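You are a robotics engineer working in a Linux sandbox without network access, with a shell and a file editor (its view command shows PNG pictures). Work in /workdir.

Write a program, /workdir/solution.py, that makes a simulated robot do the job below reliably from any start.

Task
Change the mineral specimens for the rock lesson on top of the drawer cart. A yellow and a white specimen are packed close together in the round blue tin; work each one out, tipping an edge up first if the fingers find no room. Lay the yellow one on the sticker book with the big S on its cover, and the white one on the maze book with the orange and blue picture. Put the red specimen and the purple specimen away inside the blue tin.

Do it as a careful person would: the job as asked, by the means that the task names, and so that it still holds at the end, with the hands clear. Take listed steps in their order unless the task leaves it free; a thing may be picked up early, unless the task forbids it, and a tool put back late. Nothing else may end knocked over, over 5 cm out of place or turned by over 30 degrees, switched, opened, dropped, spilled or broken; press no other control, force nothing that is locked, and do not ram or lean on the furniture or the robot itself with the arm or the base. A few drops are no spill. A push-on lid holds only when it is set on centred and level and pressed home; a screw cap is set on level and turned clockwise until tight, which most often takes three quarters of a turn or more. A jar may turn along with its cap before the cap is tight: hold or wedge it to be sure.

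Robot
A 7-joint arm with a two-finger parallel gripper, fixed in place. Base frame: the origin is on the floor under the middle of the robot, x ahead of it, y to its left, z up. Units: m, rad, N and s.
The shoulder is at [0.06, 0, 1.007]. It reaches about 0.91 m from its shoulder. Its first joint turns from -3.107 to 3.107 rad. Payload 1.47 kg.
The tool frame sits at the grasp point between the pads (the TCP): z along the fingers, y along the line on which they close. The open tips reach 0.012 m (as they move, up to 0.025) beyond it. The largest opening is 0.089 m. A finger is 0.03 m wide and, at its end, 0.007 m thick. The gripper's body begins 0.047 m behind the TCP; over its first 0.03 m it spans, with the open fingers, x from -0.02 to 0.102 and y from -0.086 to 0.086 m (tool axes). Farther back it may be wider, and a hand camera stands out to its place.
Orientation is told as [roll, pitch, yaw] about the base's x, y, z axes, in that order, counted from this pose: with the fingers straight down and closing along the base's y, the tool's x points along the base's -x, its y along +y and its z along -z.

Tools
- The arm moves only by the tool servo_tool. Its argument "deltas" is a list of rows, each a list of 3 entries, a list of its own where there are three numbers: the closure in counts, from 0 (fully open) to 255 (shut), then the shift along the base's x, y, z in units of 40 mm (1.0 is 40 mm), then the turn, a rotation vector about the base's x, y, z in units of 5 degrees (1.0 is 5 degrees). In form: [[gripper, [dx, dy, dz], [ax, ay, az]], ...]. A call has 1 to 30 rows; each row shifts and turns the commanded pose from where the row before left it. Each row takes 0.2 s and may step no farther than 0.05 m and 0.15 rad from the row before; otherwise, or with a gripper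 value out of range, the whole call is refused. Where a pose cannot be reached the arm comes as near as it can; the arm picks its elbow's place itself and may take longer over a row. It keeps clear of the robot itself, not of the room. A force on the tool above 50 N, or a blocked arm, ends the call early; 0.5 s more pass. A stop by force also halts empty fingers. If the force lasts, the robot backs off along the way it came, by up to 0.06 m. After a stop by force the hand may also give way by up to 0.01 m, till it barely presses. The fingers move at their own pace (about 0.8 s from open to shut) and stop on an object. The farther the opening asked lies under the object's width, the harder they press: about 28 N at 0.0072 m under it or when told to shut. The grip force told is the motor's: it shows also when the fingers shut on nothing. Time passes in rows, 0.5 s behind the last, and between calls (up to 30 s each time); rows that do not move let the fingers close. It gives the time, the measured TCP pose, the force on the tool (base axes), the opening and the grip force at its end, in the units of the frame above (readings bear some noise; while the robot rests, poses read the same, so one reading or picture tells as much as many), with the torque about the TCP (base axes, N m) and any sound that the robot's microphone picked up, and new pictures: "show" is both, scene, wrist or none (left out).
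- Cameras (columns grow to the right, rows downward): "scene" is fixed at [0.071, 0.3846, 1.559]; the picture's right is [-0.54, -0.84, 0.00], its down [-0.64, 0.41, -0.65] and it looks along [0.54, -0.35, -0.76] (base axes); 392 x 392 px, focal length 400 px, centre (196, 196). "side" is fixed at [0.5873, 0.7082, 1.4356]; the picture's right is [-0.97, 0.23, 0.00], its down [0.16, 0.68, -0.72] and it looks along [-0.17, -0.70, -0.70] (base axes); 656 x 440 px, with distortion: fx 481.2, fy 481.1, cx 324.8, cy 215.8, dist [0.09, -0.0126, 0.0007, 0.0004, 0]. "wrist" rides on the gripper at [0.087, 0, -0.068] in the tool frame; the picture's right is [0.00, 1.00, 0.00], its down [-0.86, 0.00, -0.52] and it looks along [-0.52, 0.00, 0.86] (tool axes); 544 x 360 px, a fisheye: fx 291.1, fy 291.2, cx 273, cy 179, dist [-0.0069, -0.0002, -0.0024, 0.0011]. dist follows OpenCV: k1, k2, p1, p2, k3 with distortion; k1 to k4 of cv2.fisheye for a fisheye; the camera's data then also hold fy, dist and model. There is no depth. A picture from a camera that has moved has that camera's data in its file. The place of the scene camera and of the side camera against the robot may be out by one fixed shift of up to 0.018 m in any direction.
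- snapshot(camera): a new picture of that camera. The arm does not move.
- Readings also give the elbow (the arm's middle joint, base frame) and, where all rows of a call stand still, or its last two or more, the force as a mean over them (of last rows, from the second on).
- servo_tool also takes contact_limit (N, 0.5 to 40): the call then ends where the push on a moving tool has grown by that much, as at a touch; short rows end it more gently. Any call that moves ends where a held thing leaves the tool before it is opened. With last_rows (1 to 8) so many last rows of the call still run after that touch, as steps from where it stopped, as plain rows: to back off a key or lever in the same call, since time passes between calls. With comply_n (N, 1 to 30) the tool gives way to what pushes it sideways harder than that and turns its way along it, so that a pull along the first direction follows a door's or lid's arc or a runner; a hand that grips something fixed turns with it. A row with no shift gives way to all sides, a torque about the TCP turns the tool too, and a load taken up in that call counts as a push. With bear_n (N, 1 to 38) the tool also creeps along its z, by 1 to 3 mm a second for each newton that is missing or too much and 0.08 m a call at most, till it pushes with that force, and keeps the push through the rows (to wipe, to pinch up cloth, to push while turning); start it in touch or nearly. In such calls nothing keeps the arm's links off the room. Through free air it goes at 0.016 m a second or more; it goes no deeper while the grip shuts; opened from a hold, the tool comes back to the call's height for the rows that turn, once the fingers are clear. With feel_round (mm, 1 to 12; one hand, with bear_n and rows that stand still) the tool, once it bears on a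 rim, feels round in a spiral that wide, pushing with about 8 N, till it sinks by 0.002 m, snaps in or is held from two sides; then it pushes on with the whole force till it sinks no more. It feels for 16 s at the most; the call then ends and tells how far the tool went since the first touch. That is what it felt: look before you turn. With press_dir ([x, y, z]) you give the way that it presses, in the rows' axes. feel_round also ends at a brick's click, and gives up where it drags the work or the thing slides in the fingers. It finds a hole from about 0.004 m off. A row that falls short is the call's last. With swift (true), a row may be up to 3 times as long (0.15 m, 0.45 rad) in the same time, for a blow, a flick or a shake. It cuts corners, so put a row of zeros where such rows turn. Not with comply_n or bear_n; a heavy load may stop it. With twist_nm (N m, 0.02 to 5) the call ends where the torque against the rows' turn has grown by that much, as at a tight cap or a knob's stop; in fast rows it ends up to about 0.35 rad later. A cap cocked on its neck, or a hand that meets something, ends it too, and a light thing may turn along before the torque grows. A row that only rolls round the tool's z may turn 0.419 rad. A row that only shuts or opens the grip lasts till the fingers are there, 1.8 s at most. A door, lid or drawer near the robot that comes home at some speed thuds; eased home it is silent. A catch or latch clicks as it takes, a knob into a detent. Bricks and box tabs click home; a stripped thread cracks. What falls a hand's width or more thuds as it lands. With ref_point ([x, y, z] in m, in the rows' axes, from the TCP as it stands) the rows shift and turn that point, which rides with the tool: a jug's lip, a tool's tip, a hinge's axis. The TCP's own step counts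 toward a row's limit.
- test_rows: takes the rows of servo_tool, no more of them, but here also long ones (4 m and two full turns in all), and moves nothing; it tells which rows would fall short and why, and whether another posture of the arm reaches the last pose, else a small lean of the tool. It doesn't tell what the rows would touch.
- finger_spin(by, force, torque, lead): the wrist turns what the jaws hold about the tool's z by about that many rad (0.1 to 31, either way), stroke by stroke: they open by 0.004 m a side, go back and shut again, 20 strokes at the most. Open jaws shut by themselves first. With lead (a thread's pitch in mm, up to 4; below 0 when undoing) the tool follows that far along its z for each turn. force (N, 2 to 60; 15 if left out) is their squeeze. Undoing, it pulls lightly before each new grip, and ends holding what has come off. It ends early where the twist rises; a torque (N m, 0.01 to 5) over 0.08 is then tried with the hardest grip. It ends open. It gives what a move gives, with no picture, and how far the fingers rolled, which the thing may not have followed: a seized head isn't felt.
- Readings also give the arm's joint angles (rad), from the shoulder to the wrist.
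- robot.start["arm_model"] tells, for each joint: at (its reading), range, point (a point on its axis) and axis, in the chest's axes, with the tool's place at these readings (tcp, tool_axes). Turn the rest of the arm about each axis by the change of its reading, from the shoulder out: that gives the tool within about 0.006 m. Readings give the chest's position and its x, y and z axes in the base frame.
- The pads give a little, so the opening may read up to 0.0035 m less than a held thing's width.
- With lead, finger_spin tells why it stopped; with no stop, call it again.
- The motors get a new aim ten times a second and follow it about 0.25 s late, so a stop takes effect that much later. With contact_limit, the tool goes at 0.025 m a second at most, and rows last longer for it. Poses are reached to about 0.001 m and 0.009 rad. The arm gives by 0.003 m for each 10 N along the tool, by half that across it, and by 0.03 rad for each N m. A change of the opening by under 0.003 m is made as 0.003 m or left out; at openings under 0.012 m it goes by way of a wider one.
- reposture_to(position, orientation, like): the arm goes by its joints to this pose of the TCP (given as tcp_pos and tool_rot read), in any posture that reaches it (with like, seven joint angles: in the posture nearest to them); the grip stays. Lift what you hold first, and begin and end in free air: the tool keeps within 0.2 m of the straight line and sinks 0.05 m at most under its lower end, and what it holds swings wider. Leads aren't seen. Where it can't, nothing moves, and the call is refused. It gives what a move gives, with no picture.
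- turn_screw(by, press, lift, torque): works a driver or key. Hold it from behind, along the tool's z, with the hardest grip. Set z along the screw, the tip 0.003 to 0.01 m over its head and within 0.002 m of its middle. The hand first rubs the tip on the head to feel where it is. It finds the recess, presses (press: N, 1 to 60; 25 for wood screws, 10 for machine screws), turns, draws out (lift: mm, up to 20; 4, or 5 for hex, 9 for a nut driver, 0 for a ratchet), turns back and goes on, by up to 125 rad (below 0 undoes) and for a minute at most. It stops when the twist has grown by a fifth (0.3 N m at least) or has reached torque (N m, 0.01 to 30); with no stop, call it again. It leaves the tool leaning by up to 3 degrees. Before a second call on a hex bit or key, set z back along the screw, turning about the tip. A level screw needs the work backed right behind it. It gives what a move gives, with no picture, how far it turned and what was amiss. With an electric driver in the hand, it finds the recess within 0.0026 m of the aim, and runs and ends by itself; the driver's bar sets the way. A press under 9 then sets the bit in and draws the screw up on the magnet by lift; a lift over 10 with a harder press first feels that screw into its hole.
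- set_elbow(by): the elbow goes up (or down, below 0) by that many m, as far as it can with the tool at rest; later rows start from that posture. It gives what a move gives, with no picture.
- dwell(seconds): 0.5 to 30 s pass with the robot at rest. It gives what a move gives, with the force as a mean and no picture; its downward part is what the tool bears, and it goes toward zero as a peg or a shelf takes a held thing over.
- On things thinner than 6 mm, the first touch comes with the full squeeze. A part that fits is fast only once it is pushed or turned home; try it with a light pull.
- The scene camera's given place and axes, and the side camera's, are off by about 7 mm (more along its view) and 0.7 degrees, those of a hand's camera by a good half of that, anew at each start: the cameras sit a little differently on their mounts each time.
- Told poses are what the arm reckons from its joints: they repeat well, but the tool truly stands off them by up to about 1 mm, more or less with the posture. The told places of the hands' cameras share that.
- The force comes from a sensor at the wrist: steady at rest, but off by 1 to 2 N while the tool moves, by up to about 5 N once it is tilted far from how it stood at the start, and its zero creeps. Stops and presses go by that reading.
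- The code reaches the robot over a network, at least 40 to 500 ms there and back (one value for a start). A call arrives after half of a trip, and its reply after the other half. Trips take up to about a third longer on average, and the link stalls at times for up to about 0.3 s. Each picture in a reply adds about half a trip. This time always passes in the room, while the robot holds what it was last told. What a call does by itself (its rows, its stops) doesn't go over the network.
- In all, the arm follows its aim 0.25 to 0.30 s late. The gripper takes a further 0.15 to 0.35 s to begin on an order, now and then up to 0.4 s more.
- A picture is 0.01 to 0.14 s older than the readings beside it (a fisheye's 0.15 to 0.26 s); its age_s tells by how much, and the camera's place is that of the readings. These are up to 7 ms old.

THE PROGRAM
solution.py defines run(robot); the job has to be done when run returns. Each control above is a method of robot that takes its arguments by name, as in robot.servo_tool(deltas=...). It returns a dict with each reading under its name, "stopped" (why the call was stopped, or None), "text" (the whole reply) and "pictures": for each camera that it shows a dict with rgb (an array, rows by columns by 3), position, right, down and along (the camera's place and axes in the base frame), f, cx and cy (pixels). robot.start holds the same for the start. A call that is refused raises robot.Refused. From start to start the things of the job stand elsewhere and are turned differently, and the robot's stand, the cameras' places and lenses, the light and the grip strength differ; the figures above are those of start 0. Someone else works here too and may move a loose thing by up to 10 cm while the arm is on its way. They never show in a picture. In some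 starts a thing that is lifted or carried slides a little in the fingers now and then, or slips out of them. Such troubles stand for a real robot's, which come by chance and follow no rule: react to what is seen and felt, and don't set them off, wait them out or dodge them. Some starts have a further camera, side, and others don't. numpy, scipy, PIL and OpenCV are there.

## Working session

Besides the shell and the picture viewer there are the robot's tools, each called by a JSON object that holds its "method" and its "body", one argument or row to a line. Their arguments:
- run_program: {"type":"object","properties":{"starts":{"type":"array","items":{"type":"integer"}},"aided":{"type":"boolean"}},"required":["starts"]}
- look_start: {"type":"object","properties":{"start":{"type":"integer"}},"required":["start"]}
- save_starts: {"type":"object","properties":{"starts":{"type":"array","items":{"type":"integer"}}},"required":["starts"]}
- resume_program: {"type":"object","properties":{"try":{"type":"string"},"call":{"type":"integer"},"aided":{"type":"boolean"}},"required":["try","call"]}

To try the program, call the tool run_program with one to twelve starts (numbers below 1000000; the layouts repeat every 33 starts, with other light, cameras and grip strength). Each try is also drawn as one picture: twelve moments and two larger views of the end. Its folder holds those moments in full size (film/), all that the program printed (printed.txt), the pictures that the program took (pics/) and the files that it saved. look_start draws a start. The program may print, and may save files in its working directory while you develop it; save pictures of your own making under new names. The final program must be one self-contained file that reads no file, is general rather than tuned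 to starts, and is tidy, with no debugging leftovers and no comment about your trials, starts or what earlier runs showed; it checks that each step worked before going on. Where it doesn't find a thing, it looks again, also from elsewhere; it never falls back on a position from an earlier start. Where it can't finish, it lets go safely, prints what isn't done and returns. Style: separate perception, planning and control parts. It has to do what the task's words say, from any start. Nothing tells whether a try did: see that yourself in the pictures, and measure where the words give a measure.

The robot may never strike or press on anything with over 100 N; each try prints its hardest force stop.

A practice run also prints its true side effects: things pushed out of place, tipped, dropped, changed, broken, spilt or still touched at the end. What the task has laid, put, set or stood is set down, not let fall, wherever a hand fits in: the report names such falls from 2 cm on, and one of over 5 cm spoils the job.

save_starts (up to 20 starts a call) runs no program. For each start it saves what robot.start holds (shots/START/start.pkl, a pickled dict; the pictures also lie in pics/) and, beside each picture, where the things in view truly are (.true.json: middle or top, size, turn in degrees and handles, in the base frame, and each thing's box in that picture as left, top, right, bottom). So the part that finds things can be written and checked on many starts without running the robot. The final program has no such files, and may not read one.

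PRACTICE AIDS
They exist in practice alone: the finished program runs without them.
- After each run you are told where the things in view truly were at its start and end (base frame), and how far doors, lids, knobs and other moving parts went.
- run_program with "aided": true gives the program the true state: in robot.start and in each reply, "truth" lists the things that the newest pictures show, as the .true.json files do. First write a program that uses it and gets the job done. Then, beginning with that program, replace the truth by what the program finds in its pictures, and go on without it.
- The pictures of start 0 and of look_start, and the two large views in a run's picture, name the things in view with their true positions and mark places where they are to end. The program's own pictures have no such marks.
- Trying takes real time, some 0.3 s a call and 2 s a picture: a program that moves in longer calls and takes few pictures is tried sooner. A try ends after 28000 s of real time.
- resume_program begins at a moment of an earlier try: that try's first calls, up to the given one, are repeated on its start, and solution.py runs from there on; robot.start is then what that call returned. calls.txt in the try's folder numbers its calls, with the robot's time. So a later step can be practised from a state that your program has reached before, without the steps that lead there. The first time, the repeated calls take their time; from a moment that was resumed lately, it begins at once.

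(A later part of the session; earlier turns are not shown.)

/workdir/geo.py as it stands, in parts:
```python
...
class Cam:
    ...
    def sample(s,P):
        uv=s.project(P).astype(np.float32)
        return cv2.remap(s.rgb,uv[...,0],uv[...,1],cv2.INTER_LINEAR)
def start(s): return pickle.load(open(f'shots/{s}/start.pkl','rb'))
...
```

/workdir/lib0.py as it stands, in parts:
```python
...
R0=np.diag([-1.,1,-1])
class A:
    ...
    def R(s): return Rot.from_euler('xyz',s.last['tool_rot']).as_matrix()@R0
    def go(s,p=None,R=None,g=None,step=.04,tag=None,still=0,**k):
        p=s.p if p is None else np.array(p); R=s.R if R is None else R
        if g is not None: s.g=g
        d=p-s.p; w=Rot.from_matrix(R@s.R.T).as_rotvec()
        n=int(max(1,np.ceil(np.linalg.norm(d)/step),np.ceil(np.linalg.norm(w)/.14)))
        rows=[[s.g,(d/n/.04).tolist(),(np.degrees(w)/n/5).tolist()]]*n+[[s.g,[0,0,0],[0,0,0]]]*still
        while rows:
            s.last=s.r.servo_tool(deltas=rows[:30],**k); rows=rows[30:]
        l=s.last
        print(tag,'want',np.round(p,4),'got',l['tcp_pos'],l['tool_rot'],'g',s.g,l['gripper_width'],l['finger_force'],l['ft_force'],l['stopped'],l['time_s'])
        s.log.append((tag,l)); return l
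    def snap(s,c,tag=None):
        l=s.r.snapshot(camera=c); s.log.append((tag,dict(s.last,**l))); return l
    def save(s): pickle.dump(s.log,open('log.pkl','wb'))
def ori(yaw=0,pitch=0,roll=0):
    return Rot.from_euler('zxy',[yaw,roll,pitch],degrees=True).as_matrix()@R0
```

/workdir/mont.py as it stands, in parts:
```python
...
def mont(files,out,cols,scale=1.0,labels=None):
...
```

```bash
cd /workdir; ls -R runs/002_start8 | head -70; cut -c1-420 runs/002_start8/printed.txt
```

```text
runs/002_start8:
calls.txt
film
film.png
log.pkl
pics
printed.txt
solution.py

runs/002_start8/film:
00_0s.png
01_5s.png
02_5s.png
03_10s.png
04_10s.png
05_16s.png
06_16s.png
07_21s.png
08_21s.png
09_30s.png
10_30s.png
11_34s.png

runs/002_start8/pics:
000_scene.json
000_scene.png
000_side.json
000_side.png
000_wrist.json
000_wrist.png
020_side.json
020_side.png
021_wrist.json
021_wrist.png
023_side.json
023_side.png
024_wrist.json
024_wrist.png
026_side.json
026_side.png
027_wrist.json
027_wrist.png
030_side.json
030_side.png
032_side.json
032_side.png
034_side.json
034_side.png
/workdir/runs/002_start8
[ 0.5223 -0.5071  1.364 ] [-0.1718  0.8296 -0.5312]
[{'name': 'pyrite specimen', 'centre': [0.573, 0.227, 0.805], 'size': [0.051, 0.035, 0.023], 'yaw': 180.0, 'tilt': 0, 'foot_top_z': [0.794, 0.816]}, {'name': 'sticker book', 'centre': [0.455, 0.347, 0.793], 'size': [0.11, 0.15, 0.006], 'yaw': -82.0, 'tilt': 0, 'foot_top_z': [0.79, 0.796]}, {'name': 'quartz specimen', 'centre': [0.624, 0.228, 0.808], 'size': [0.054, 0.035, 0.029], 'yaw': 180.0, 'tilt': 0, 'foot_top_z'
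None want [ 0.38 -0.1   1.1 ] got [0.3797, -0.1004, 1.1001] [0.0, 0.0, 0.0] g 0 0.0888 0.0 [0.0, 0.0, 0.3] None 1.1
time_s: 1.1
tcp_pos: [0.3797, -0.1004, 1.1001]
tool_rot: [0.0, 0.0, 0.0]
ft_force: [0.0, 0.0, 0.3]
ft_torque: [0.0, 0.0, 0.0]
gripper_width: 0.0888
finger_force: 0.0
joint angles: [-1.803, -1.016, 0.805, 2.042, 0.695, 1.861, 2.073]
elbow: [0.1499, 0.215, 1.192]
joints allow a turn about the tool's z of: [1.571, -5.934]
chest position: [-0.0, -0.0001, 1.007]
chest axes: [[1.0, 0.0, 0.0], [0.0, 1.0, 0.0], [0.0, 0.0, 1.0]]
{'stopped': None, 'time_s': 1.1, 'tcp_pos': [0.3797, -0.1004, 1.1001], 'tool_rot': [0.0, 0.0, 0.0], 'ft_force': [0.0, 0.0, 0.3], 'ft_torque': [0.0, 0.0, 0.0], 'gripper_width': 0.0888, 'finger_force': 0.0, 'joint angles': [-1.803, -1.016, 0.805, 2.042, 0.695, 1.861, 2.073], 'elbow': [0.1499, 0.215, 1.192], "joints allow a turn about the tool's z of": [1.571, -5.934], 'chest position': [-0.0, -0.0001, 1.007], 'chest ax
g want [ 0.3797 -0.1004  1.1001] got [0.3795, -0.1004, 1.1001] [0.0, 0.0, 0.0] g 40 0.0749 0.0 [0.2, -0.1, -0.1] None 2.6
g want [ 0.3795 -0.1004  1.1001] got [0.3795, -0.1004, 1.1001] [0.0, 0.0, 0.0] g 80 0.0607 0.1 [-0.2, 0.0, -0.1] None 3.9
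g want [ 0.3795 -0.1004  1.1001] got [0.3795, -0.1004, 1.1001] [0.0, 0.0, 0.0] g 100 0.0541 0.1 [-0.2, 0.1, 0.0] None 5.2
g want [ 0.3795 -0.1004  1.1001] got [0.3796, -0.1004, 1.1001] [0.0, 0.0, 0.0] g 120 0.0469 0.1 [-0.2, 0.0, -0.1] None 6.5
g want [ 0.3796 -0.1004  1.1001] got [0.3796, -0.1004, 1.1001] [0.0, 0.0, 0.0] g 140 0.0399 0.0 [-0.2, 0.0, 0.1] None 7.8
g want [ 0.3796 -0.1004  1.1001] got [0.3796, -0.1004, 1.1001] [0.0, 0.0, 0.0] g 180 0.0261 0.0 [-0.1, 0.1, -0.1] None 9.1
g want [ 0.3796 -0.1004  1.1001] got [0.3796, -0.1004, 1.1001] [0.0, 0.0, 0.0] g 220 0.0119 0.1 [0.0, 0.2, 0.0] None 10.5
g want [ 0.3796 -0.1004  1.1001] got [0.3796, -0.1004, 1.1001] [0.0, 0.0, 0.0] g 255 0.0 21.6 [0.1, -0.2, 0.0] None 11.8
g want [ 0.3796 -0.1004  1.1001] got [0.3796, -0.1004, 1.1001] [0.0, 0.0, 0.0] g 220 0.0119 0.1 [-0.2, 0.1, 0.0] None 13.1
g want [ 0.3796 -0.1004  1.1001] got [0.3795, -0.1004, 1.1001] [0.0, 0.0, 0.0] g 140 0.0399 0.1 [0.0, 0.0, -0.1] None 14.6
g want [ 0.3795 -0.1004  1.1001] got [0.3795, -0.1004, 1.1001] [0.0, 0.0, 0.0] g 120 0.0469 0.1 [-0.1, 0.3, 0.0] None 15.9
g want [ 0.3795 -0.1004  1.1001] got [0.3796, -0.1004, 1.1001] [0.0, 0.0, 0.0] g 100 0.0541 0.0 [-0.1, 0.0, -0.2] None 17.2
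g want [ 0.3796 -0.1004  1.1001] got [0.3796, -0.1004, 1.1001] [0.0, 0.0, 0.0] g 0 0.0888 0.0 [-0.1, 0.0, 0.0] None 18.5
time_s: 18.5
tcp_pos: [0.3796, -0.1004, 1.1001]
tool_rot: [0.0, 0.0, 0.0]
ft_force: [-0.1, 0.0, 0.0]
mean force: [-0.1, 0.1, -0.02]
ft_torque: [0.0, -0.01, 0.0]
gripper_width: 0.0888
finger_force: 0.0
joint angles: [-1.803, -1.018, 0.805, 2.044, 0.693, 1.861, 2.073]
elbow: [0.1499, 0.215, 1.192]
joints allow a turn about the tool's z of: [1.571, -5.934]
chest position: [-0.0, -0.0001, 1.007]
chest axes: [[1.0, 0.0, 0.0], [0.0, 1.0, 0.0], [0.0, 0.0, 1.0]]
None want [ 0.4631 -0.2211  1.0392] got [0.4631, -0.2203, 1.0394] [-0.562, -0.004, 0.204] g 0 0.0888 0.0 [-0.1, 0.1, 0.1] None 21.0
None want [ 0.4631 -0.2211  1.0392] got [0.4636, -0.2212, 1.0393] [-0.56, -0.004, 0.204] g 110 0.0508 0.1 [-0.1, 0.0, 0.1] None 23.2
None want [ 0.4631 -0.2211  1.0392] got [0.4634, -0.2213, 1.0384] [-0.557, 0.009, 0.204] g 160 0.0327 0.0 [0.2, 0.2, 0.1] None 25.4
None want [ 0.4631 -0.2211  1.0392] got [0.463, -0.2214, 1.0405] [-0.003, 0.555, 1.773] g 0 0.0888 0.1 [0.3, 0.0, 0.0] None 29.9
None want [ 0.4631 -0.2211  1.0392] got [0.4633, -0.2211, 1.0392] [0.002, 0.567, 1.777] g 110 0.0508 0.0 [0.1, 0.4, 0.3] None 31.8
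None want [ 0.4631 -0.2211  1.0392] got [0.4632, -0.2212, 1.0392] [-0.004, 0.555, 1.773] g 160 0.0327 0.0 [0.0, 0.0, -0.1] None 33.8
taken dict_keys(['stopped', 'text', 'taken', 'truth', 'pictures'])
{'stopped': None, 'text': 'would fall short: row 1 (row 1: joint 1 at its end (1 is at the shoulder); short by 0.499 m and 0.0 rad; no clear posture reaches the last pose from here)', 'would fall short': 'row 1 (row 1: joint 1 at its end (1 is at the shoulder); short by 0.499 m and 0.0 rad; no clear posture reaches the last pose from here)', 'truth': [{'name': 'pyrite specimen', 'centre': [0.573, 0.227, 0.805], 'size
{'stopped': None, 'text': 'every row is in reach', 'every row is in reach': '', 'truth': [{'name': 'pyrite specimen', 'centre': [0.573, 0.227, 0.805], 'size': [0.051, 0.035, 0.023], 'yaw': 180.0, 'tilt': 0, 'foot_top_z': [0.794, 0.816]}, {'name': 'sticker book', 'centre': [0.455, 0.347, 0.793], 'size': [0.11, 0.15, 0.006], 'yaw': -82.0, 'tilt': 0, 'foot_top_z': [0.79, 0.796]}, {'name': 'quartz specimen', 'centre': [0
```

```bash
cd /workdir; python3 -c "
from geo import *; from mont import *; from lib0 import *
L=pickle.load(open('runs/002_start8/log.pkl','rb'))
ims=[]
for tag,l in L:
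    if tag in('side0','front0','front110'):
        c=Cam(l['pictures']['side']); p=np.array(l['tcp_pos']); R=Rot.from_euler('xyz',l['tool_rot']).as_matrix()@R0
        s=.0004
        Z,U=np.meshgrid(np.arange(-.30,.04,s),np.arange(-.12,.12,s),indexing='ij')
        ax=R[:,0] if 'side' in tag else R[:,1]
        P=p+Z[...,None]*R[:,2]+U[...,None]*ax
        im=(255*(c.sample(P)[...,::-1]/255.)**.6).astype(np.uint8).copy()
        for z in np.arange(-.3,.04,.02): cv2.line(im,(0,int((z+.3)/s)),(600,int((z+.3)/s)),(0,255,0),1); cv2.putText(im,'%.0f'%(z*1000),(0,int((z+.3)/s)),0,.4,(0,0,255))
        for u in np.arange(-.12,.12,.02): cv2.line(im,(int((u+.12)/s),0),(int((u+.12)/s),900),(0,255,0),1); cv2.putText(im,'%.0f'%(u*1000),(int((u+.12)/s),845),0,.4,(0,0,255))
        ims.append(im)
mont(ims,'v/o.png',3,1)
"
```

```text
(no output)
```

View /workdir/v/o.png

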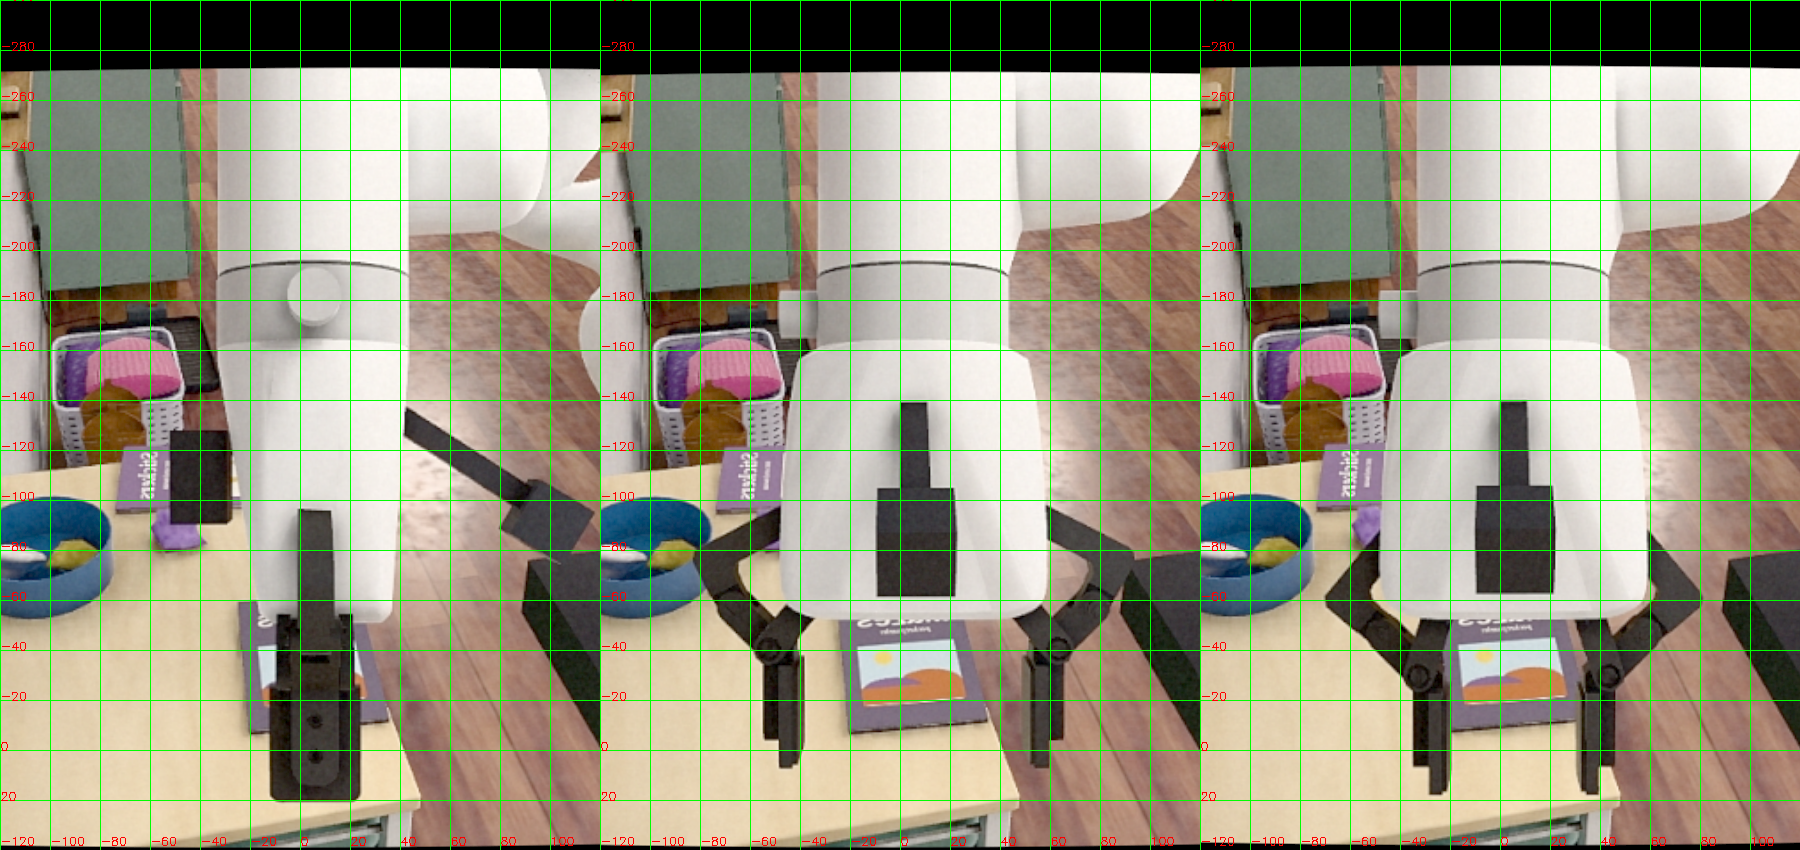

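```bash
cd /workdir; python3 -c "
from geo import *
for s in range(20):
    d=start(s); print(s,d['tcp_pos'],d['joint angles'],d['elbow'])
L=pickle.load(open('runs/002_start8/log.pkl','rb'))
for t,l in L[-9:]: print(t,l['joint angles'],l['elbow'])
"
cat lib0.py > solution.py; cat >> solution.py <<'E'
BACK={0:(.738,.165),11:(.738,.115),8:(.688,.165),3:(.688,.165),1:(.638,.165),5:(.688,.165),2:(.738,.165)}
def run(robot):
    a=A(robot); s=int(os.getcwd().split('start')[-1].split('_')[0]); xb,yc=BACK[s]
    T={t['name'].split()[0]:t for t in robot.start['truth']}
    def pr(): print('   J',a.last['joint angles'],a.last['elbow'],a.last.get("joints allow a turn about the tool's z of"))
    hub=np.array([xb-.27,yc,1.08])
    a.go(hub,ori()); pr()
    if a.last['joint angles'][6]>0:
        for y in (120,240,360): a.go(hub,ori(y)); pr()
    a.last=robot.set_elbow(by=.3); print(a.last['text']); pr()
    a.go(hub,ori(),still=3,show='both',tag='over'); pr()
    for i,(dx,dy,z,yaw,pitch) in enumerate([(0,-.1,1.0,-60,0),(.1,.05,1.0,-110,10),(.1,0,.98,-20,25),(0,.12,.96,45,0)]):
        a.go([hub[0]+dx,hub[1]+dy,z],ori(yaw,pitch),still=3,show='wrist',tag=f'cal{i}'); pr()
    for n in ['notions','jasper','amethyst']:
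        c=np.array(T[n]['centre'])
        for i,(dx,dy,z,yaw,pitch) in enumerate([(-.03,0,.89,0,-5),(-.03,.02,.87,35,-5),(-.03,-.02,.87,-35,-5)]):
            p=[min(c[0]+dx+.03,xb-.075),c[1]+dy,z]
            a.go(p,ori(yaw,pitch),still=3,show='wrist',tag=f'{n}{i}'); pr()
    a.go(hub,ori()); pr()
    a.save()
E
```

```text
0 [0.399, -0.1638, 1.1047] [-0.654, -0.342, 0.164, 1.984, 0.056, 1.494, 2.637] [0.026, 0.0368, 1.2999]
1 [0.4547, -0.219, 1.0438] [-0.546, -0.096, 0.037, 1.927, 0.005, 1.311, 2.632] [0.0819, -0.0111, 1.3041]
2 [0.1726, 0.3179, 1.1421] [1.216, -0.438, 0.009, 1.958, 0.005, 1.623, -1.918] [0.0333, -0.0722, 1.295]
3 [0.3893, -0.0422, 1.0711] [1.15, -0.895, -0.801, 2.161, -0.597, 1.677, -2.634] [0.01, -0.2029, 1.219]
4 [0.3908, 0.0298, 1.0513] [1.292, -0.864, -0.801, 2.227, -0.576, 1.593, -2.456] [0.0412, -0.2018, 1.225]
5 [0.3994, 0.1205, 1.0744] [1.473, -0.672, -0.801, 2.1, -0.466, 1.55, -2.339] [0.082, -0.157, 1.2589]
6 [0.389, -0.0489, 1.0638] [1.11, -0.888, -0.803, 2.183, -0.595, 1.649, -2.662] [0.003, -0.2001, 1.22]
7 [0.3641, 0.1428, 1.0946] [1.206, -0.585, -0.545, 2.112, -0.29, 1.548, -2.395] [0.0409, -0.1261, 1.276]
8 [0.379, -0.0722, 1.0626] [-1.731, -1.131, 0.826, 2.169, 0.761, 1.841, 2.091] [0.138, 0.2409, 1.1639]
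9 [0.2168, 0.323, 1.086] [1.115, -0.403, 0.003, 2.096, 0.0, 1.447, -2.023] [0.03, -0.0599, 1.2971]
10 [0.3842, 0.2575, 1.0577] [0.731, -0.222, -0.051, 2.014, -0.014, 1.349, -2.461] [0.052, -0.0109, 1.3039]
11 [0.2855, 0.394, 1.1185] [1.026, -0.068, 0.024, 1.682, 0.002, 1.527, -2.091] [0.076, 0.028, 1.3031]
12 [0.4086, -0.2169, 1.0741] [-0.714, -0.234, 0.14, 1.977, 0.031, 1.396, 2.557] [0.0519, 0.017, 1.304]
13 [0.3342, 0.2494, 1.1439] [0.757, -0.328, -0.014, 1.864, -0.005, 1.606, -2.396] [0.028, -0.0311, 1.301]
14 [0.3785, -0.0724, 1.1415] [-1.599, -0.867, 0.742, 1.939, 0.569, 1.866, 2.264] [0.1009, 0.197, 1.2259]
15 [0.3555, 0.3988, 1.1315] [0.927, 0.093, 0.007, 1.457, -0.002, 1.592, -2.208] [0.107, 0.0641, 1.2941]
16 [0.3905, 0.0271, 1.1274] [1.51, -0.915, -0.771, 1.969, -0.613, 1.862, -2.365] [0.084, -0.2109, 1.2159]
17 [0.4205, -0.1941, 1.1219] [-0.803, -0.229, 0.265, 1.827, 0.059, 1.532, 2.597] [0.0579, 0.022, 1.304]
18 [0.2563, 0.2841, 1.0429] [0.965, -0.457, 0.002, 2.26, 0.0, 1.337, -2.175] [0.0129, -0.067, 1.293]
19 [0.4301, 0.0019, 1.1402] [-1.518, -0.822, 0.878, 1.827, 0.63, 1.854, 2.512] [0.0901, 0.1941, 1.2309]
None [-1.934, -1.234, 1.122, 2.211, 0.881, 1.166, 1.84] [0.2, 0.235, 1.125]
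side160 [-1.934, -1.234, 1.122, 2.211, 0.881, 1.166, 1.84] [0.2, 0.235, 1.125]
w160 [-1.934, -1.234, 1.122, 2.211, 0.881, 1.166, 1.84] [0.2, 0.235, 1.125]
None [-1.738, -0.899, 1.126, 2.255, 0.531, 0.937, 0.515] [0.1428, 0.204, 1.2068]
front0 [-1.738, -0.899, 1.126, 2.255, 0.531, 0.937, 0.515] [0.1428, 0.204, 1.2068]
None [-1.735, -0.908, 1.133, 2.262, 0.531, 0.925, 0.52] [0.143, 0.2059, 1.205]
front110 [-1.735, -0.908, 1.133, 2.262, 0.531, 0.925, 0.52] [0.143, 0.2059, 1.205]
None [-1.737, -0.897, 1.129, 2.258, 0.531, 0.932, 0.517] [0.1419, 0.2041, 1.207]
front160 [-1.737, -0.897, 1.129, 2.258, 0.531, 0.932, 0.517] [0.1419, 0.2041, 1.207]
```

{"method": "run_program", "body": {
  "starts": [0,5],
  "aided": true
}}

```text
start 0: the program ran to its end; ended at 57 s after 20 calls; force stops 0; side effects: none; picture: runs/003_start0/film.png
truly, at the start (base frame, m): pyrite specimen middle [0.622, 0.111, 0.805], turned 180.0 degrees; sticker book middle [0.473, 0.234, 0.793], turned -100.0 degrees; quartz specimen middle [0.674, 0.112, 0.808], turned -180.0 degrees; puzzle book middle [0.482, 0.028, 0.792], turned -80.0 degrees; jasper specimen middle [0.57, 0.367, 0.801], turned 32.0 degrees; notions tin middle [0.65, 0.11, 0.81], turned 180.0 degrees; amethyst specimen middle [0.586, -0.036, 0.803], turned -177.0 degrees; pocket paint case middle [0.503, -0.275, 0.814], turned -90.0 degrees; copier copy key middle [0.493, -0.468, 0.901], slid to -0.0 (shut 0.0, open 0.003); pencil box middle [0.648, -0.29, 0.829], turned -90.0 degrees; copier power key middle [0.588, -0.468, 0.901], slid to -0.0 (shut 0.0, open 0.003)
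truly, at the end (base frame, m): pyrite specimen middle [0.622, 0.111, 0.805], turned 180.0 degrees; sticker book middle [0.473, 0.234, 0.793], turned -100.0 degrees; quartz specimen middle [0.674, 0.112, 0.808], turned -180.0 degrees; puzzle book middle [0.482, 0.028, 0.792], turned -80.0 degrees; jasper specimen middle [0.57, 0.367, 0.801], turned 32.0 degrees; notions tin middle [0.65, 0.11, 0.81], turned 180.0 degrees; amethyst specimen middle [0.586, -0.036, 0.803], turned -177.0 degrees; cart crayon drawer middle [0.558, 0.165, 0.704], slid to 0.0 (shut 0.0, open 0.23)
truly, parts that move: copier copy key slides from 0 (shut) to 3 (open) mm: -0 at the start, -0 to -0 on the way, -0 at the end; copier power key slides from 0 (shut) to 3 (open) mm: -0 at the start, -0 to -0 on the way, -0 at the end; cart crayon drawer slides from 0 (shut) to 230 (open) mm: 0 at the start, 0 to 0 on the way, 0 at the end; cart pencil drawer slides from 0 (shut) to 230 (open) mm: 0 at the start, 0 to 0 on the way, 0 at the end; cart marker drawer slides from 0 (shut) to 230 (open) mm: 0 at the start, 0 to 0 on the way, 0 at the end; cart letter drawer slides from 0 (shut) to 230 (open) mm: 0 at the start, 0 to 0 on the way, 0 at the end
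.012, 1.1909] [5.585, -1.047]
cal3 want [0.468 0.285 0.96 ] got [0.4683, 0.2848, 0.9603] [0.0, -0.002, 0.789] g 0 0.0888 0.0 [0.1, -0.2, -0.1] None 28.7
   J [-0.658, 0.501, 1.471, 1.916, -0.534, 1.222, -2.932] [0.2069, -0.0478, 1.261] [6.283, -0.349]
notions0 want [0.65 0.11 0.89] got [0.6503, 0.1097, 0.8901] [0.0, -0.086, 0.0] g 0 0.0888 0.1 [0.3, 0.0, -0.1] None 31.4
   J [-0.579, 0.684, 0.984, 1.658, -0.67, 1.07, -2.548] [0.2581, -0.0769, 1.216] [6.109, -0.698]
notions1 want [0.65 0.13 0.87] got [0.6503, 0.1302, 0.8703] [-0.047, -0.07, 0.614] g 0 0.0888 0.0 [0.2, 0.0, 0.0] None 33.8
   J [-0.572, 0.777, 1.042, 1.648, -0.782, 1.084, -3.072] [0.2731, -0.0831, 1.1969] [6.283, 0.0]
notions2 want [0.65 0.09 0.87] got [0.6496, 0.0902, 0.87] [0.049, -0.072, -0.614] g 0 0.0888 0.1 [0.4, 0.0, 0.0] None 36.9
   J [-0.541, 0.637, 0.857, 1.707, -0.593, 0.979, -2.005] [0.2529, -0.0701, 1.2219] [5.934, -1.222]
jasper0 want [0.57  0.367 0.89 ] got [0.5707, 0.3669, 0.8904] [0.0, -0.089, -0.003] g 0 0.0888 0.1 [0.5, -0.1, -0.1] None 39.9
   J [-0.023, 0.773, 0.937, 1.485, -0.726, 1.166, -2.103] [0.288, 0.037, 1.195] [5.585, -1.047]
jasper1 want [0.57  0.387 0.87 ] got [0.5703, 0.3872, 0.8698] [-0.047, -0.068, 0.614] g 0 0.0888 0.2 [0.7, -0.2, -0.1] None 42.2
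   J [-0.005, 0.892, 1.009, 1.422, -0.845, 1.208, -2.653] [0.3062, 0.0429, 1.1689] [6.283, -0.524]
jasper2 want [0.57  0.347 0.87 ] got [0.5709, 0.3469, 0.8701] [0.047, -0.073, -0.611] g 0 0.0888 0.1 [0.3, -0.2, 0.0] None 45.4
   J [-0.021, 0.712, 0.833, 1.578, -0.653, 1.063, -1.541] [0.2789, 0.034, 1.206] [5.411, -1.745]
amethyst0 want [ 0.586 -0.036  0.89 ] got [0.5854, -0.0365, 0.8893] [0.002, -0.087, -0.002] g 0 0.0888 0.0 [0.5, -0.2, 0.0] None 48.8
   J [-1.117, 0.473, 1.152, 2.005, -0.546, 0.913, -2.833] [0.17, -0.116, 1.2581] [6.283, -0.524]
amethyst1 want [ 0.586 -0.016  0.87 ] got [0.5858, -0.0161, 0.8706] [-0.052, -0.072, 0.611] g 0 0.0888 0.1 [0.6, -0.2, 0.1] None 51.2
   J [-1.23, 1.075, 1.55, 1.962, -1.173, 1.304, -3.056] [0.1961, -0.226, 1.146] [6.283, 0.0]
amethyst2 want [ 0.586 -0.056  0.87 ] got [0.5862, -0.0556, 0.8694] [0.053, -0.071, -0.611] g 0 0.0888 0.0 [0.6, -0.1, -0.2] None 54.3
   J [-1.29, 0.941, 1.461, 1.962, -1.051, 1.183, -1.972] [0.177, -0.2161, 1.1748] [5.585, -1.047]
None want [0.468 0.165 1.08 ] got [0.468, 0.1645, 1.0797] [-0.002, -0.003, 0.0] g 0 0.0888 0.1 [0.3, -0.2, 0.1] None 56.9
   J [-1.105, 0.73, 1.981, 1.819, -0.663, 1.646, -2.206] [0.1842, -0.1391, 1.239] [5.76, -1.222]

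start 5: the program ran to its end; ended at 48 s after 17 calls; force stops 0; side effects: none; picture: runs/003_start5/film.png
truly, at the start (base frame, m): pyrite specimen middle [0.572, 0.117, 0.805], turned 180.0 degrees; sticker book middle [0.422, 0.243, 0.793], turned 88.0 degrees; quartz specimen middle [0.624, 0.118, 0.808], turned 180.0 degrees; puzzle book middle [0.421, 0.077, 0.792], turned 90.0 degrees; jasper specimen middle [0.454, 0.347, 0.801], turned -133.0 degrees; notions tin middle [0.6, 0.117, 0.81], turned 180.0 degrees; amethyst specimen middle [0.635, 0.007, 0.803], turned 29.0 degrees; cart crayon drawer middle [0.508, 0.165, 0.704], slid to 0.0 (shut 0.0, open 0.23)
truly, at the end (base frame, m): pyrite specimen middle [0.572, 0.117, 0.805], turned 180.0 degrees; sticker book middle [0.422, 0.243, 0.793], turned 88.0 degrees; quartz specimen middle [0.624, 0.118, 0.808], turned 180.0 degrees; puzzle book middle [0.421, 0.077, 0.792], turned 90.0 degrees; jasper specimen middle [0.454, 0.347, 0.801], turned -133.0 degrees; notions tin middle [0.6, 0.117, 0.81], turned 180.0 degrees; amethyst specimen middle [0.635, 0.007, 0.803], turned 29.0 degrees; cart crayon drawer middle [0.508, 0.165, 0.704], slid to 0.0 (shut 0.0, open 0.23)
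truly, parts that move: cart crayon drawer slides from 0 (shut) to 230 (open) mm: 0 at the start, 0 to 0 on the way, 0 at the end; cart pencil drawer slides from 0 (shut) to 230 (open) mm: 0 at the start, 0 to 0 on the way, 0 at the end; cart marker drawer slides from 0 (shut) to 230 (open) mm: 0 at the start, 0 to 0 on the way, 0 at the end; cart letter drawer slides from 0 (shut) to 230 (open) mm: 0 at the start, 0 to 0 on the way, 0 at the end
-2.48] [0.2239, 0.032, 1.2539] [5.76, -0.698]
cal3 want [0.418 0.285 0.96 ] got [0.4181, 0.2844, 0.9603] [-0.007, 0.003, 0.784] g 0 0.0888 0.1 [0.1, 0.1, -0.2] None 18.8
   J [-0.693, 1.004, 1.827, 2.014, -0.96, 1.541, -2.541] [0.277, -0.114, 1.1758] [6.283, -0.524]
notions0 want [0.6   0.117 0.89 ] got [0.6006, 0.1165, 0.8902] [0.002, -0.089, 0.0] g 0 0.0888 0.1 [0.2, 0.1, 0.0] None 21.6
   J [-0.894, 1.052, 1.531, 1.831, -1.143, 1.351, -2.244] [0.261, -0.1659, 1.1499] [5.76, -0.873]
notions1 want [0.6   0.137 0.87 ] got [0.5998, 0.1375, 0.87] [-0.054, -0.071, 0.611] g 0 0.0888 0.0 [0.3, 0.1, 0.1] None 24.1
   J [-0.836, 1.14, 1.538, 1.826, -1.236, 1.386, -2.786] [0.278, -0.163, 1.1278] [6.283, -0.175]
notions2 want [0.6   0.097 0.87 ] got [0.5998, 0.0969, 0.8696] [0.054, -0.077, -0.613] g 0 0.0888 0.1 [0.5, 0.1, -0.3] None 27.4
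   J [-0.937, 1.026, 1.475, 1.876, -1.14, 1.274, -1.662] [0.2518, -0.173, 1.1552] [5.236, -1.396]
jasper0 want [0.454 0.347 0.89 ] got [0.4539, 0.3473, 0.89] [0.0, -0.085, 0.0] g 0 0.0888 0.1 [0.2, 0.2, -0.2] None 30.4
   J [-0.442, 0.981, 1.543, 1.925, -1.103, 1.34, -1.71] [0.303, -0.057, 1.169] [5.236, -1.396]
jasper1 want [0.454 0.367 0.87 ] got [0.4538, 0.3668, 0.8702] [-0.056, -0.07, 0.607] g 0 0.0888 0.1 [0.3, 0.2, 0.0] None 32.8
   J [-0.358, 1.065, 1.518, 1.881, -1.189, 1.375, -2.267] [0.3201, -0.041, 1.1469] [5.76, -0.698]
jasper2 want [0.454 0.327 0.87 ] got [0.4546, 0.327, 0.8699] [0.054, -0.073, -0.608] g 0 0.0888 0.1 [0.4, 0.1, 0.0] None 36.1
   J [-0.506, 0.918, 1.491, 2.007, -1.08, 1.234, -1.127] [0.291, -0.068, 1.182] [4.712, -1.92]
amethyst0 want [0.613 0.007 0.89 ] got [0.6125, 0.0068, 0.8897] [0.0, -0.087, -0.002] g 0 0.0888 0.1 [0.4, 0.2, 0.1] None 39.4
   J [-1.103, 1.107, 1.566, 1.831, -1.178, 1.386, -2.433] [0.225, -0.2099, 1.138] [5.934, -0.524]
amethyst1 want [0.613 0.027 0.87 ] got [0.6136, 0.0267, 0.8702] [-0.052, -0.068, 0.615] g 0 0.0888 0.2 [0.1, 0.1, 0.1] None 41.8
   J [-1.056, 1.173, 1.562, 1.836, -1.25, 1.401, -2.986] [0.2392, -0.2091, 1.12] [6.283, 0.0]
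amethyst2 want [ 0.613 -0.013  0.87 ] got [0.6121, -0.013, 0.87] [0.051, -0.073, -0.609] g 0 0.0888 0.1 [0.4, 0.4, -0.2] None 45.0
   J [-1.136, 1.07, 1.496, 1.857, -1.159, 1.3, -1.868] [0.216, -0.213, 1.1439] [5.411, -1.222]
None want [0.418 0.165 1.08 ] got [0.4174, 0.1653, 1.0805] [0.005, -0.003, -0.005] g 0 0.0888 0.0 [0.4, -0.1, -0.6] None 47.6
   J [-1.147, 0.887, 2.155, 1.955, -0.716, 1.726, -2.042] [0.1862, -0.172, 1.2141] [5.585, -1.396]
```

```bash
cd /workdir; head -36 runs/003_start0/printed.txt | cut -c1-200; python3 -c "
from geo import *; from mont import *; from lib0 import *
L=pickle.load(open('runs/003_start0/log.pkl','rb'))
L=[(t,l) for t,l in L if t and 'wrist' in l['pictures']]
L=[x for x in L if x[0] not in ('jasper2','amethyst2')]
mont([l['pictures']['wrist']['rgb'][...,::-1] for t,l in L],'v/o.png',3,1.1,[t for t,l in L])
"
```

```text
None want [0.468 0.165 1.08 ] got [0.4682, 0.1645, 1.0802] [-0.002, 0.002, -0.002] g 0 0.0888 0.1 [0.3, -0.2, 0.1] None 2.4
   J [-1.189, -0.609, 1.178, 1.824, 0.555, 1.58, 3.061] [0.0492, 0.1582, 1.259] [0.349, -6.283]
None want [0.468 0.165 1.08 ] got [0.4684, 0.1647, 1.0801] [0.0, 0.001, 2.098] g 0 0.0888 0.1 [0.3, 0.0, 0.0] None 6.1
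   J [-0.754, -0.267, 0.995, 1.854, 0.223, 1.438, 1.237] [0.054, 0.066, 1.297] [2.443, -4.363]
None want [0.468 0.165 1.08 ] got [0.468, 0.1649, 1.0802] [0.002, -0.002, -2.094] g 0 0.0888 0.0 [0.1, 0.0, -0.1] None 9.9
   J [-0.436, -0.183, 0.742, 1.857, 0.122, 1.421, -0.768] [0.0611, 0.0392, 1.3019] [4.538, -2.269]
None want [0.468 0.165 1.08 ] got [0.4687, 0.1648, 1.0799] [0.004, 0.0, 0.0] g 0 0.0888 0.1 [0.2, 0.1, -0.1] None 13.6
   J [-0.255, -0.159, 0.581, 1.859, 0.091, 1.415, -2.834] [0.0641, 0.029, 1.3027] [6.283, -0.175]
time_s: 14.6
tcp_pos: [0.4686, 0.1649, 1.0801]
tool_rot: [0.004, 0.0, -0.004]
ft_force: [0.2, 0.1, -0.1]
ft_torque: [-0.03, 0.03, 0.0]
gripper_width: 0.0888
finger_force: 0.0
joint angles: [-0.255, -0.159, 0.581, 1.859, 0.093, 1.415, -2.831]
elbow: [0.0641, 0.029, 1.3027]
out of reach, approached as far as the arm can: row 1
chest position: [-0.0, -0.0, 1.007]
chest axes: [[1.0, 0.0, 0.0], [0.0, 1.0, 0.0], [0.0, 0.0, 1.0]]
   J [-0.255, -0.159, 0.581, 1.859, 0.093, 1.415, -2.831] [0.0641, 0.029, 1.3027] None
over want [0.468 0.165 1.08 ] got [0.4674, 0.1648, 1.0801] [-0.009, -0.003, 0.005] g 0 0.0888 0.0 [0.3, 0.0, 0.0] None 16.0
   J [-0.253, -0.162, 0.585, 1.862, 0.082, 1.417, -2.833] [0.063, 0.029, 1.3032] [6.283, -0.175]
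cal0 want [0.468 0.065 1.   ] got [0.468, 0.0651, 1.0003] [0.005, -0.002, -1.049] g 0 0.0888 0.0 [0.2, 0.2, 0.0] None 19.0
   J [-0.457, -0.255, 0.562, 2.168, 0.145, 1.189, -2.058] [0.045, 0.039, 1.3021] [5.934, -1.047]
cal1 want [0.568 0.215 1.   ] got [0.5679, 0.2146, 1.0003] [-0.164, -0.056, -1.915] g 0 0.0888 0.0 [0.2, -0.1, 0.0] None 21.8
   J [-0.122, 0.485, 0.672, 1.381, -0.206, 1.525, -0.684] [0.236, 0.0111, 1.2469] [3.84, -2.793]
cal2 want [0.568 0.165 0.98 ] got [0.5682, 0.1653, 0.9796] [-0.162, 0.408, -0.386] g 0 0.0888 0.0 [-0.1, 0.0, 0.0] None 25.5
   J [-0.223, 0.784, 0.873, 1.089, -0.351, 1.874, -2.238] [0.294, -0.012, 1.1909] [5.585, -1.047]
cal3 want [0.468 0.285 0.96 ] got [0.4683, 0.2848, 0.9603] [0.0, -0.002, 0.789] g 0 0.0888 0.0 [0.1, -0.2, -0.1] None 28.7
   J [-0.658, 0.501, 1.471, 1.916, -0.534, 1.222, -2.932] [0.2069, -0.0478, 1.261] [6.283, -0.349]
notions0 want [0.65 0.11 0.89] got [0.6503, 0.1097, 0.8901] [0.0, -0.086, 0.0] g 0 0.0888 0.1 [0.3, 0.0, -0.1] None 31.4
   J [-0.579, 0.684, 0.984, 1.658, -0.67, 1.07, -2.548] [0.2581, -0.0769, 1.216] [6.109, -0.698]
notions1 want [0.65 0.13 0.87] got [0.6503, 0.1302, 0.8703] [-0.047, -0.07, 0.614] g 0 0.0888 0.0 [0.2, 0.0, 0.0] None 33.8
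   J [-0.572, 0.777, 1.042, 1.648, -0.782, 1.084, -3.072] [0.2731, -0.0831, 1.1969] [6.283, 0.0]
notions2 want [0.65 0.09 0.87] got [0.6496, 0.0902, 0.87] [0.049, -0.072, -0.614] g 0 0.0888 0.1 [0.4, 0.0, 0.0] None 36.9
```

View /workdir/v/o.png

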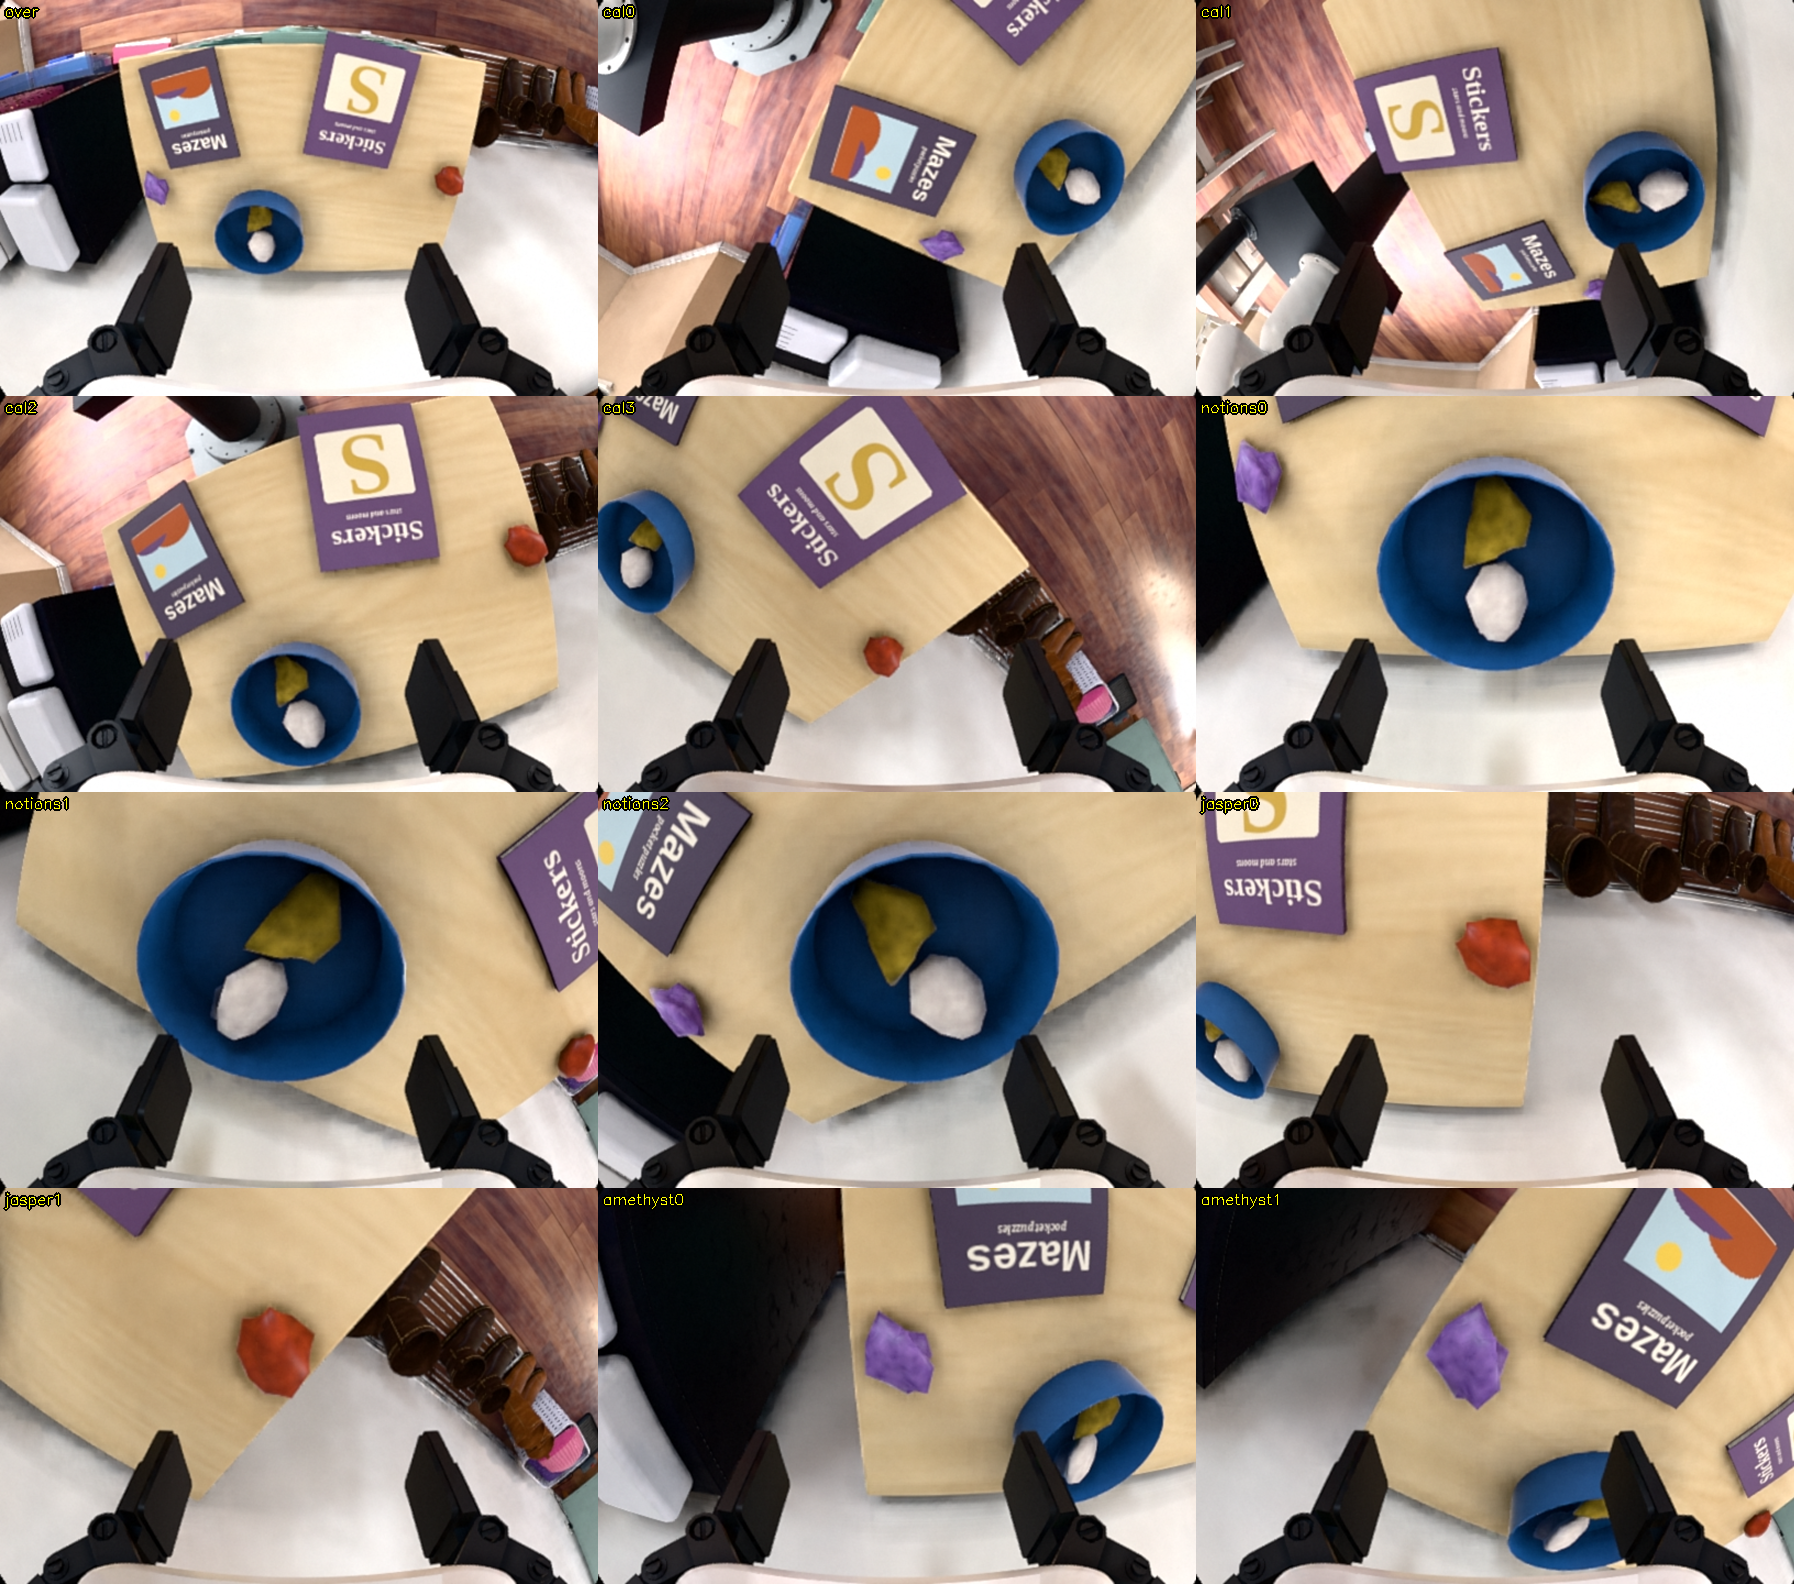

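```bash
cd /workdir; sed -i "s/        print(tag,'want'/        print(file=LOG,flush=True,*[tag,'want'/; s/l\['stopped'\],l\['time_s'\])/l['stopped'],l['time_s']])/; s/^R0=/LOG=open('dbg.txt','a')\nR0=/" lib0.py
cat lib0.py > solution.py; cat >> solution.py <<'E'
BACK={0:(.738,.165),11:(.738,.115),8:(.688,.165),3:(.688,.165),1:(.638,.165),5:(.688,.165),2:(.738,.165),4:(.688,.165),7:(.738,.165)}
G=lambda w: int(round(255*(1-w/.0888)))
def run(robot):
    a=A(robot); s=int(os.getcwd().split('start')[-1].split('_')[0]); xb,yc=BACK[s]
    T={}
    def upd():
        T.update({t['name'].split()[0]:t for t in a.last['truth']})
    def pt(n): upd(); print('      ',T[n],file=LOG)
    upd()
    hub=np.array([xb-.27,yc,1.08])
    a.go(hub,ori())
    if a.last['joint angles'][6]>0:
        for y in (120,240,360): a.go(hub,ori(y))
    a.go(hub,ori(),still=3,show='wrist',tag='over')
    for i,(dx,dy,z,yaw,pitch) in enumerate([(0,-.1,1.0,-60,0),(.1,.05,1.0,-110,10),(.1,0,.98,-20,25),(0,.12,.96,45,0)]):
        a.go([hub[0]+dx,hub[1]+dy,z],ori(yaw,pitch),still=3,show='wrist',tag=f'cal{i}')
    try:
      for n,goal in [('pyrite','sticker'),('quartz','puzzle'),('jasper','notions'),('amethyst','notions')]:
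        upd(); c=np.array(T[n]['centre']); yaw=(T[n]['yaw']+90)%180-90
        lim=30 if c[0]>xb-.06 else 90
        yaw=float(np.clip(yaw,-lim,min(lim,35)))
        pitch=-17 if c[0]>xb-.03 else -10 if c[0]>xb-.09 else 0
        R=ori(yaw,pitch); w=.05 if goal!='notions' else .068
        a.go(c-R[:,2]*.075,R,G(w),still=3,show='wrist',tag=n+'_look'); pt(n)
        c=np.array(T[n]['centre'])
        tip=np.array([c[0],c[1],T[n]['foot_top_z'][0]+.002+.015*np.sin(np.radians(-pitch))]); tip[0]+=.008*np.sin(np.radians(-pitch))
        p=tip-R[:,2]*.0243
        a.go(p-R[:,2]*.045,R)
        a.go(p,R,step=.003,contact_limit=4,tag='down'); pt(n)
        a.go(g=255,tag='shut',show='wrist'); pt(n)
        a.go(a.p+[0,0,.048],step=.012,tag='lift',show='wrist'); pt(n)
        a.snap('side','lifted')
        g=np.array(T[goal]['centre']); z=p[2]+(.004 if goal=='notions' else .002)
        R2=R
        if goal=='notions':
            R2=ori(0,pitch if pitch else -8); g[0]+=.026 if n=='jasper' else -.026
        a.go([g[0],g[1],a.p[2]],R2,step=.025,tag='carry',show='wrist'); pt(n); pt(goal)
        a.go([g[0],g[1],z+.008],R2,step=.005,contact_limit=4,tag='low'); pt(n)
        if not a.last['stopped']: a.go([g[0],g[1],z-.008],R2,step=.001,contact_limit=3,tag='touch'); pt(n)
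        print(a.last['text'],file=LOG)
        a.go(g=G(a.last['gripper_width']+.012),tag='open'); pt(n)
        a.go(a.p-R2[:,2]*.06,R2,step=.012,tag='up',show='wrist'); pt(n)
      a.go(hub,ori(),0,show='wrist',tag='end')
    finally: a.save()
E
```

```text
(no output)
```

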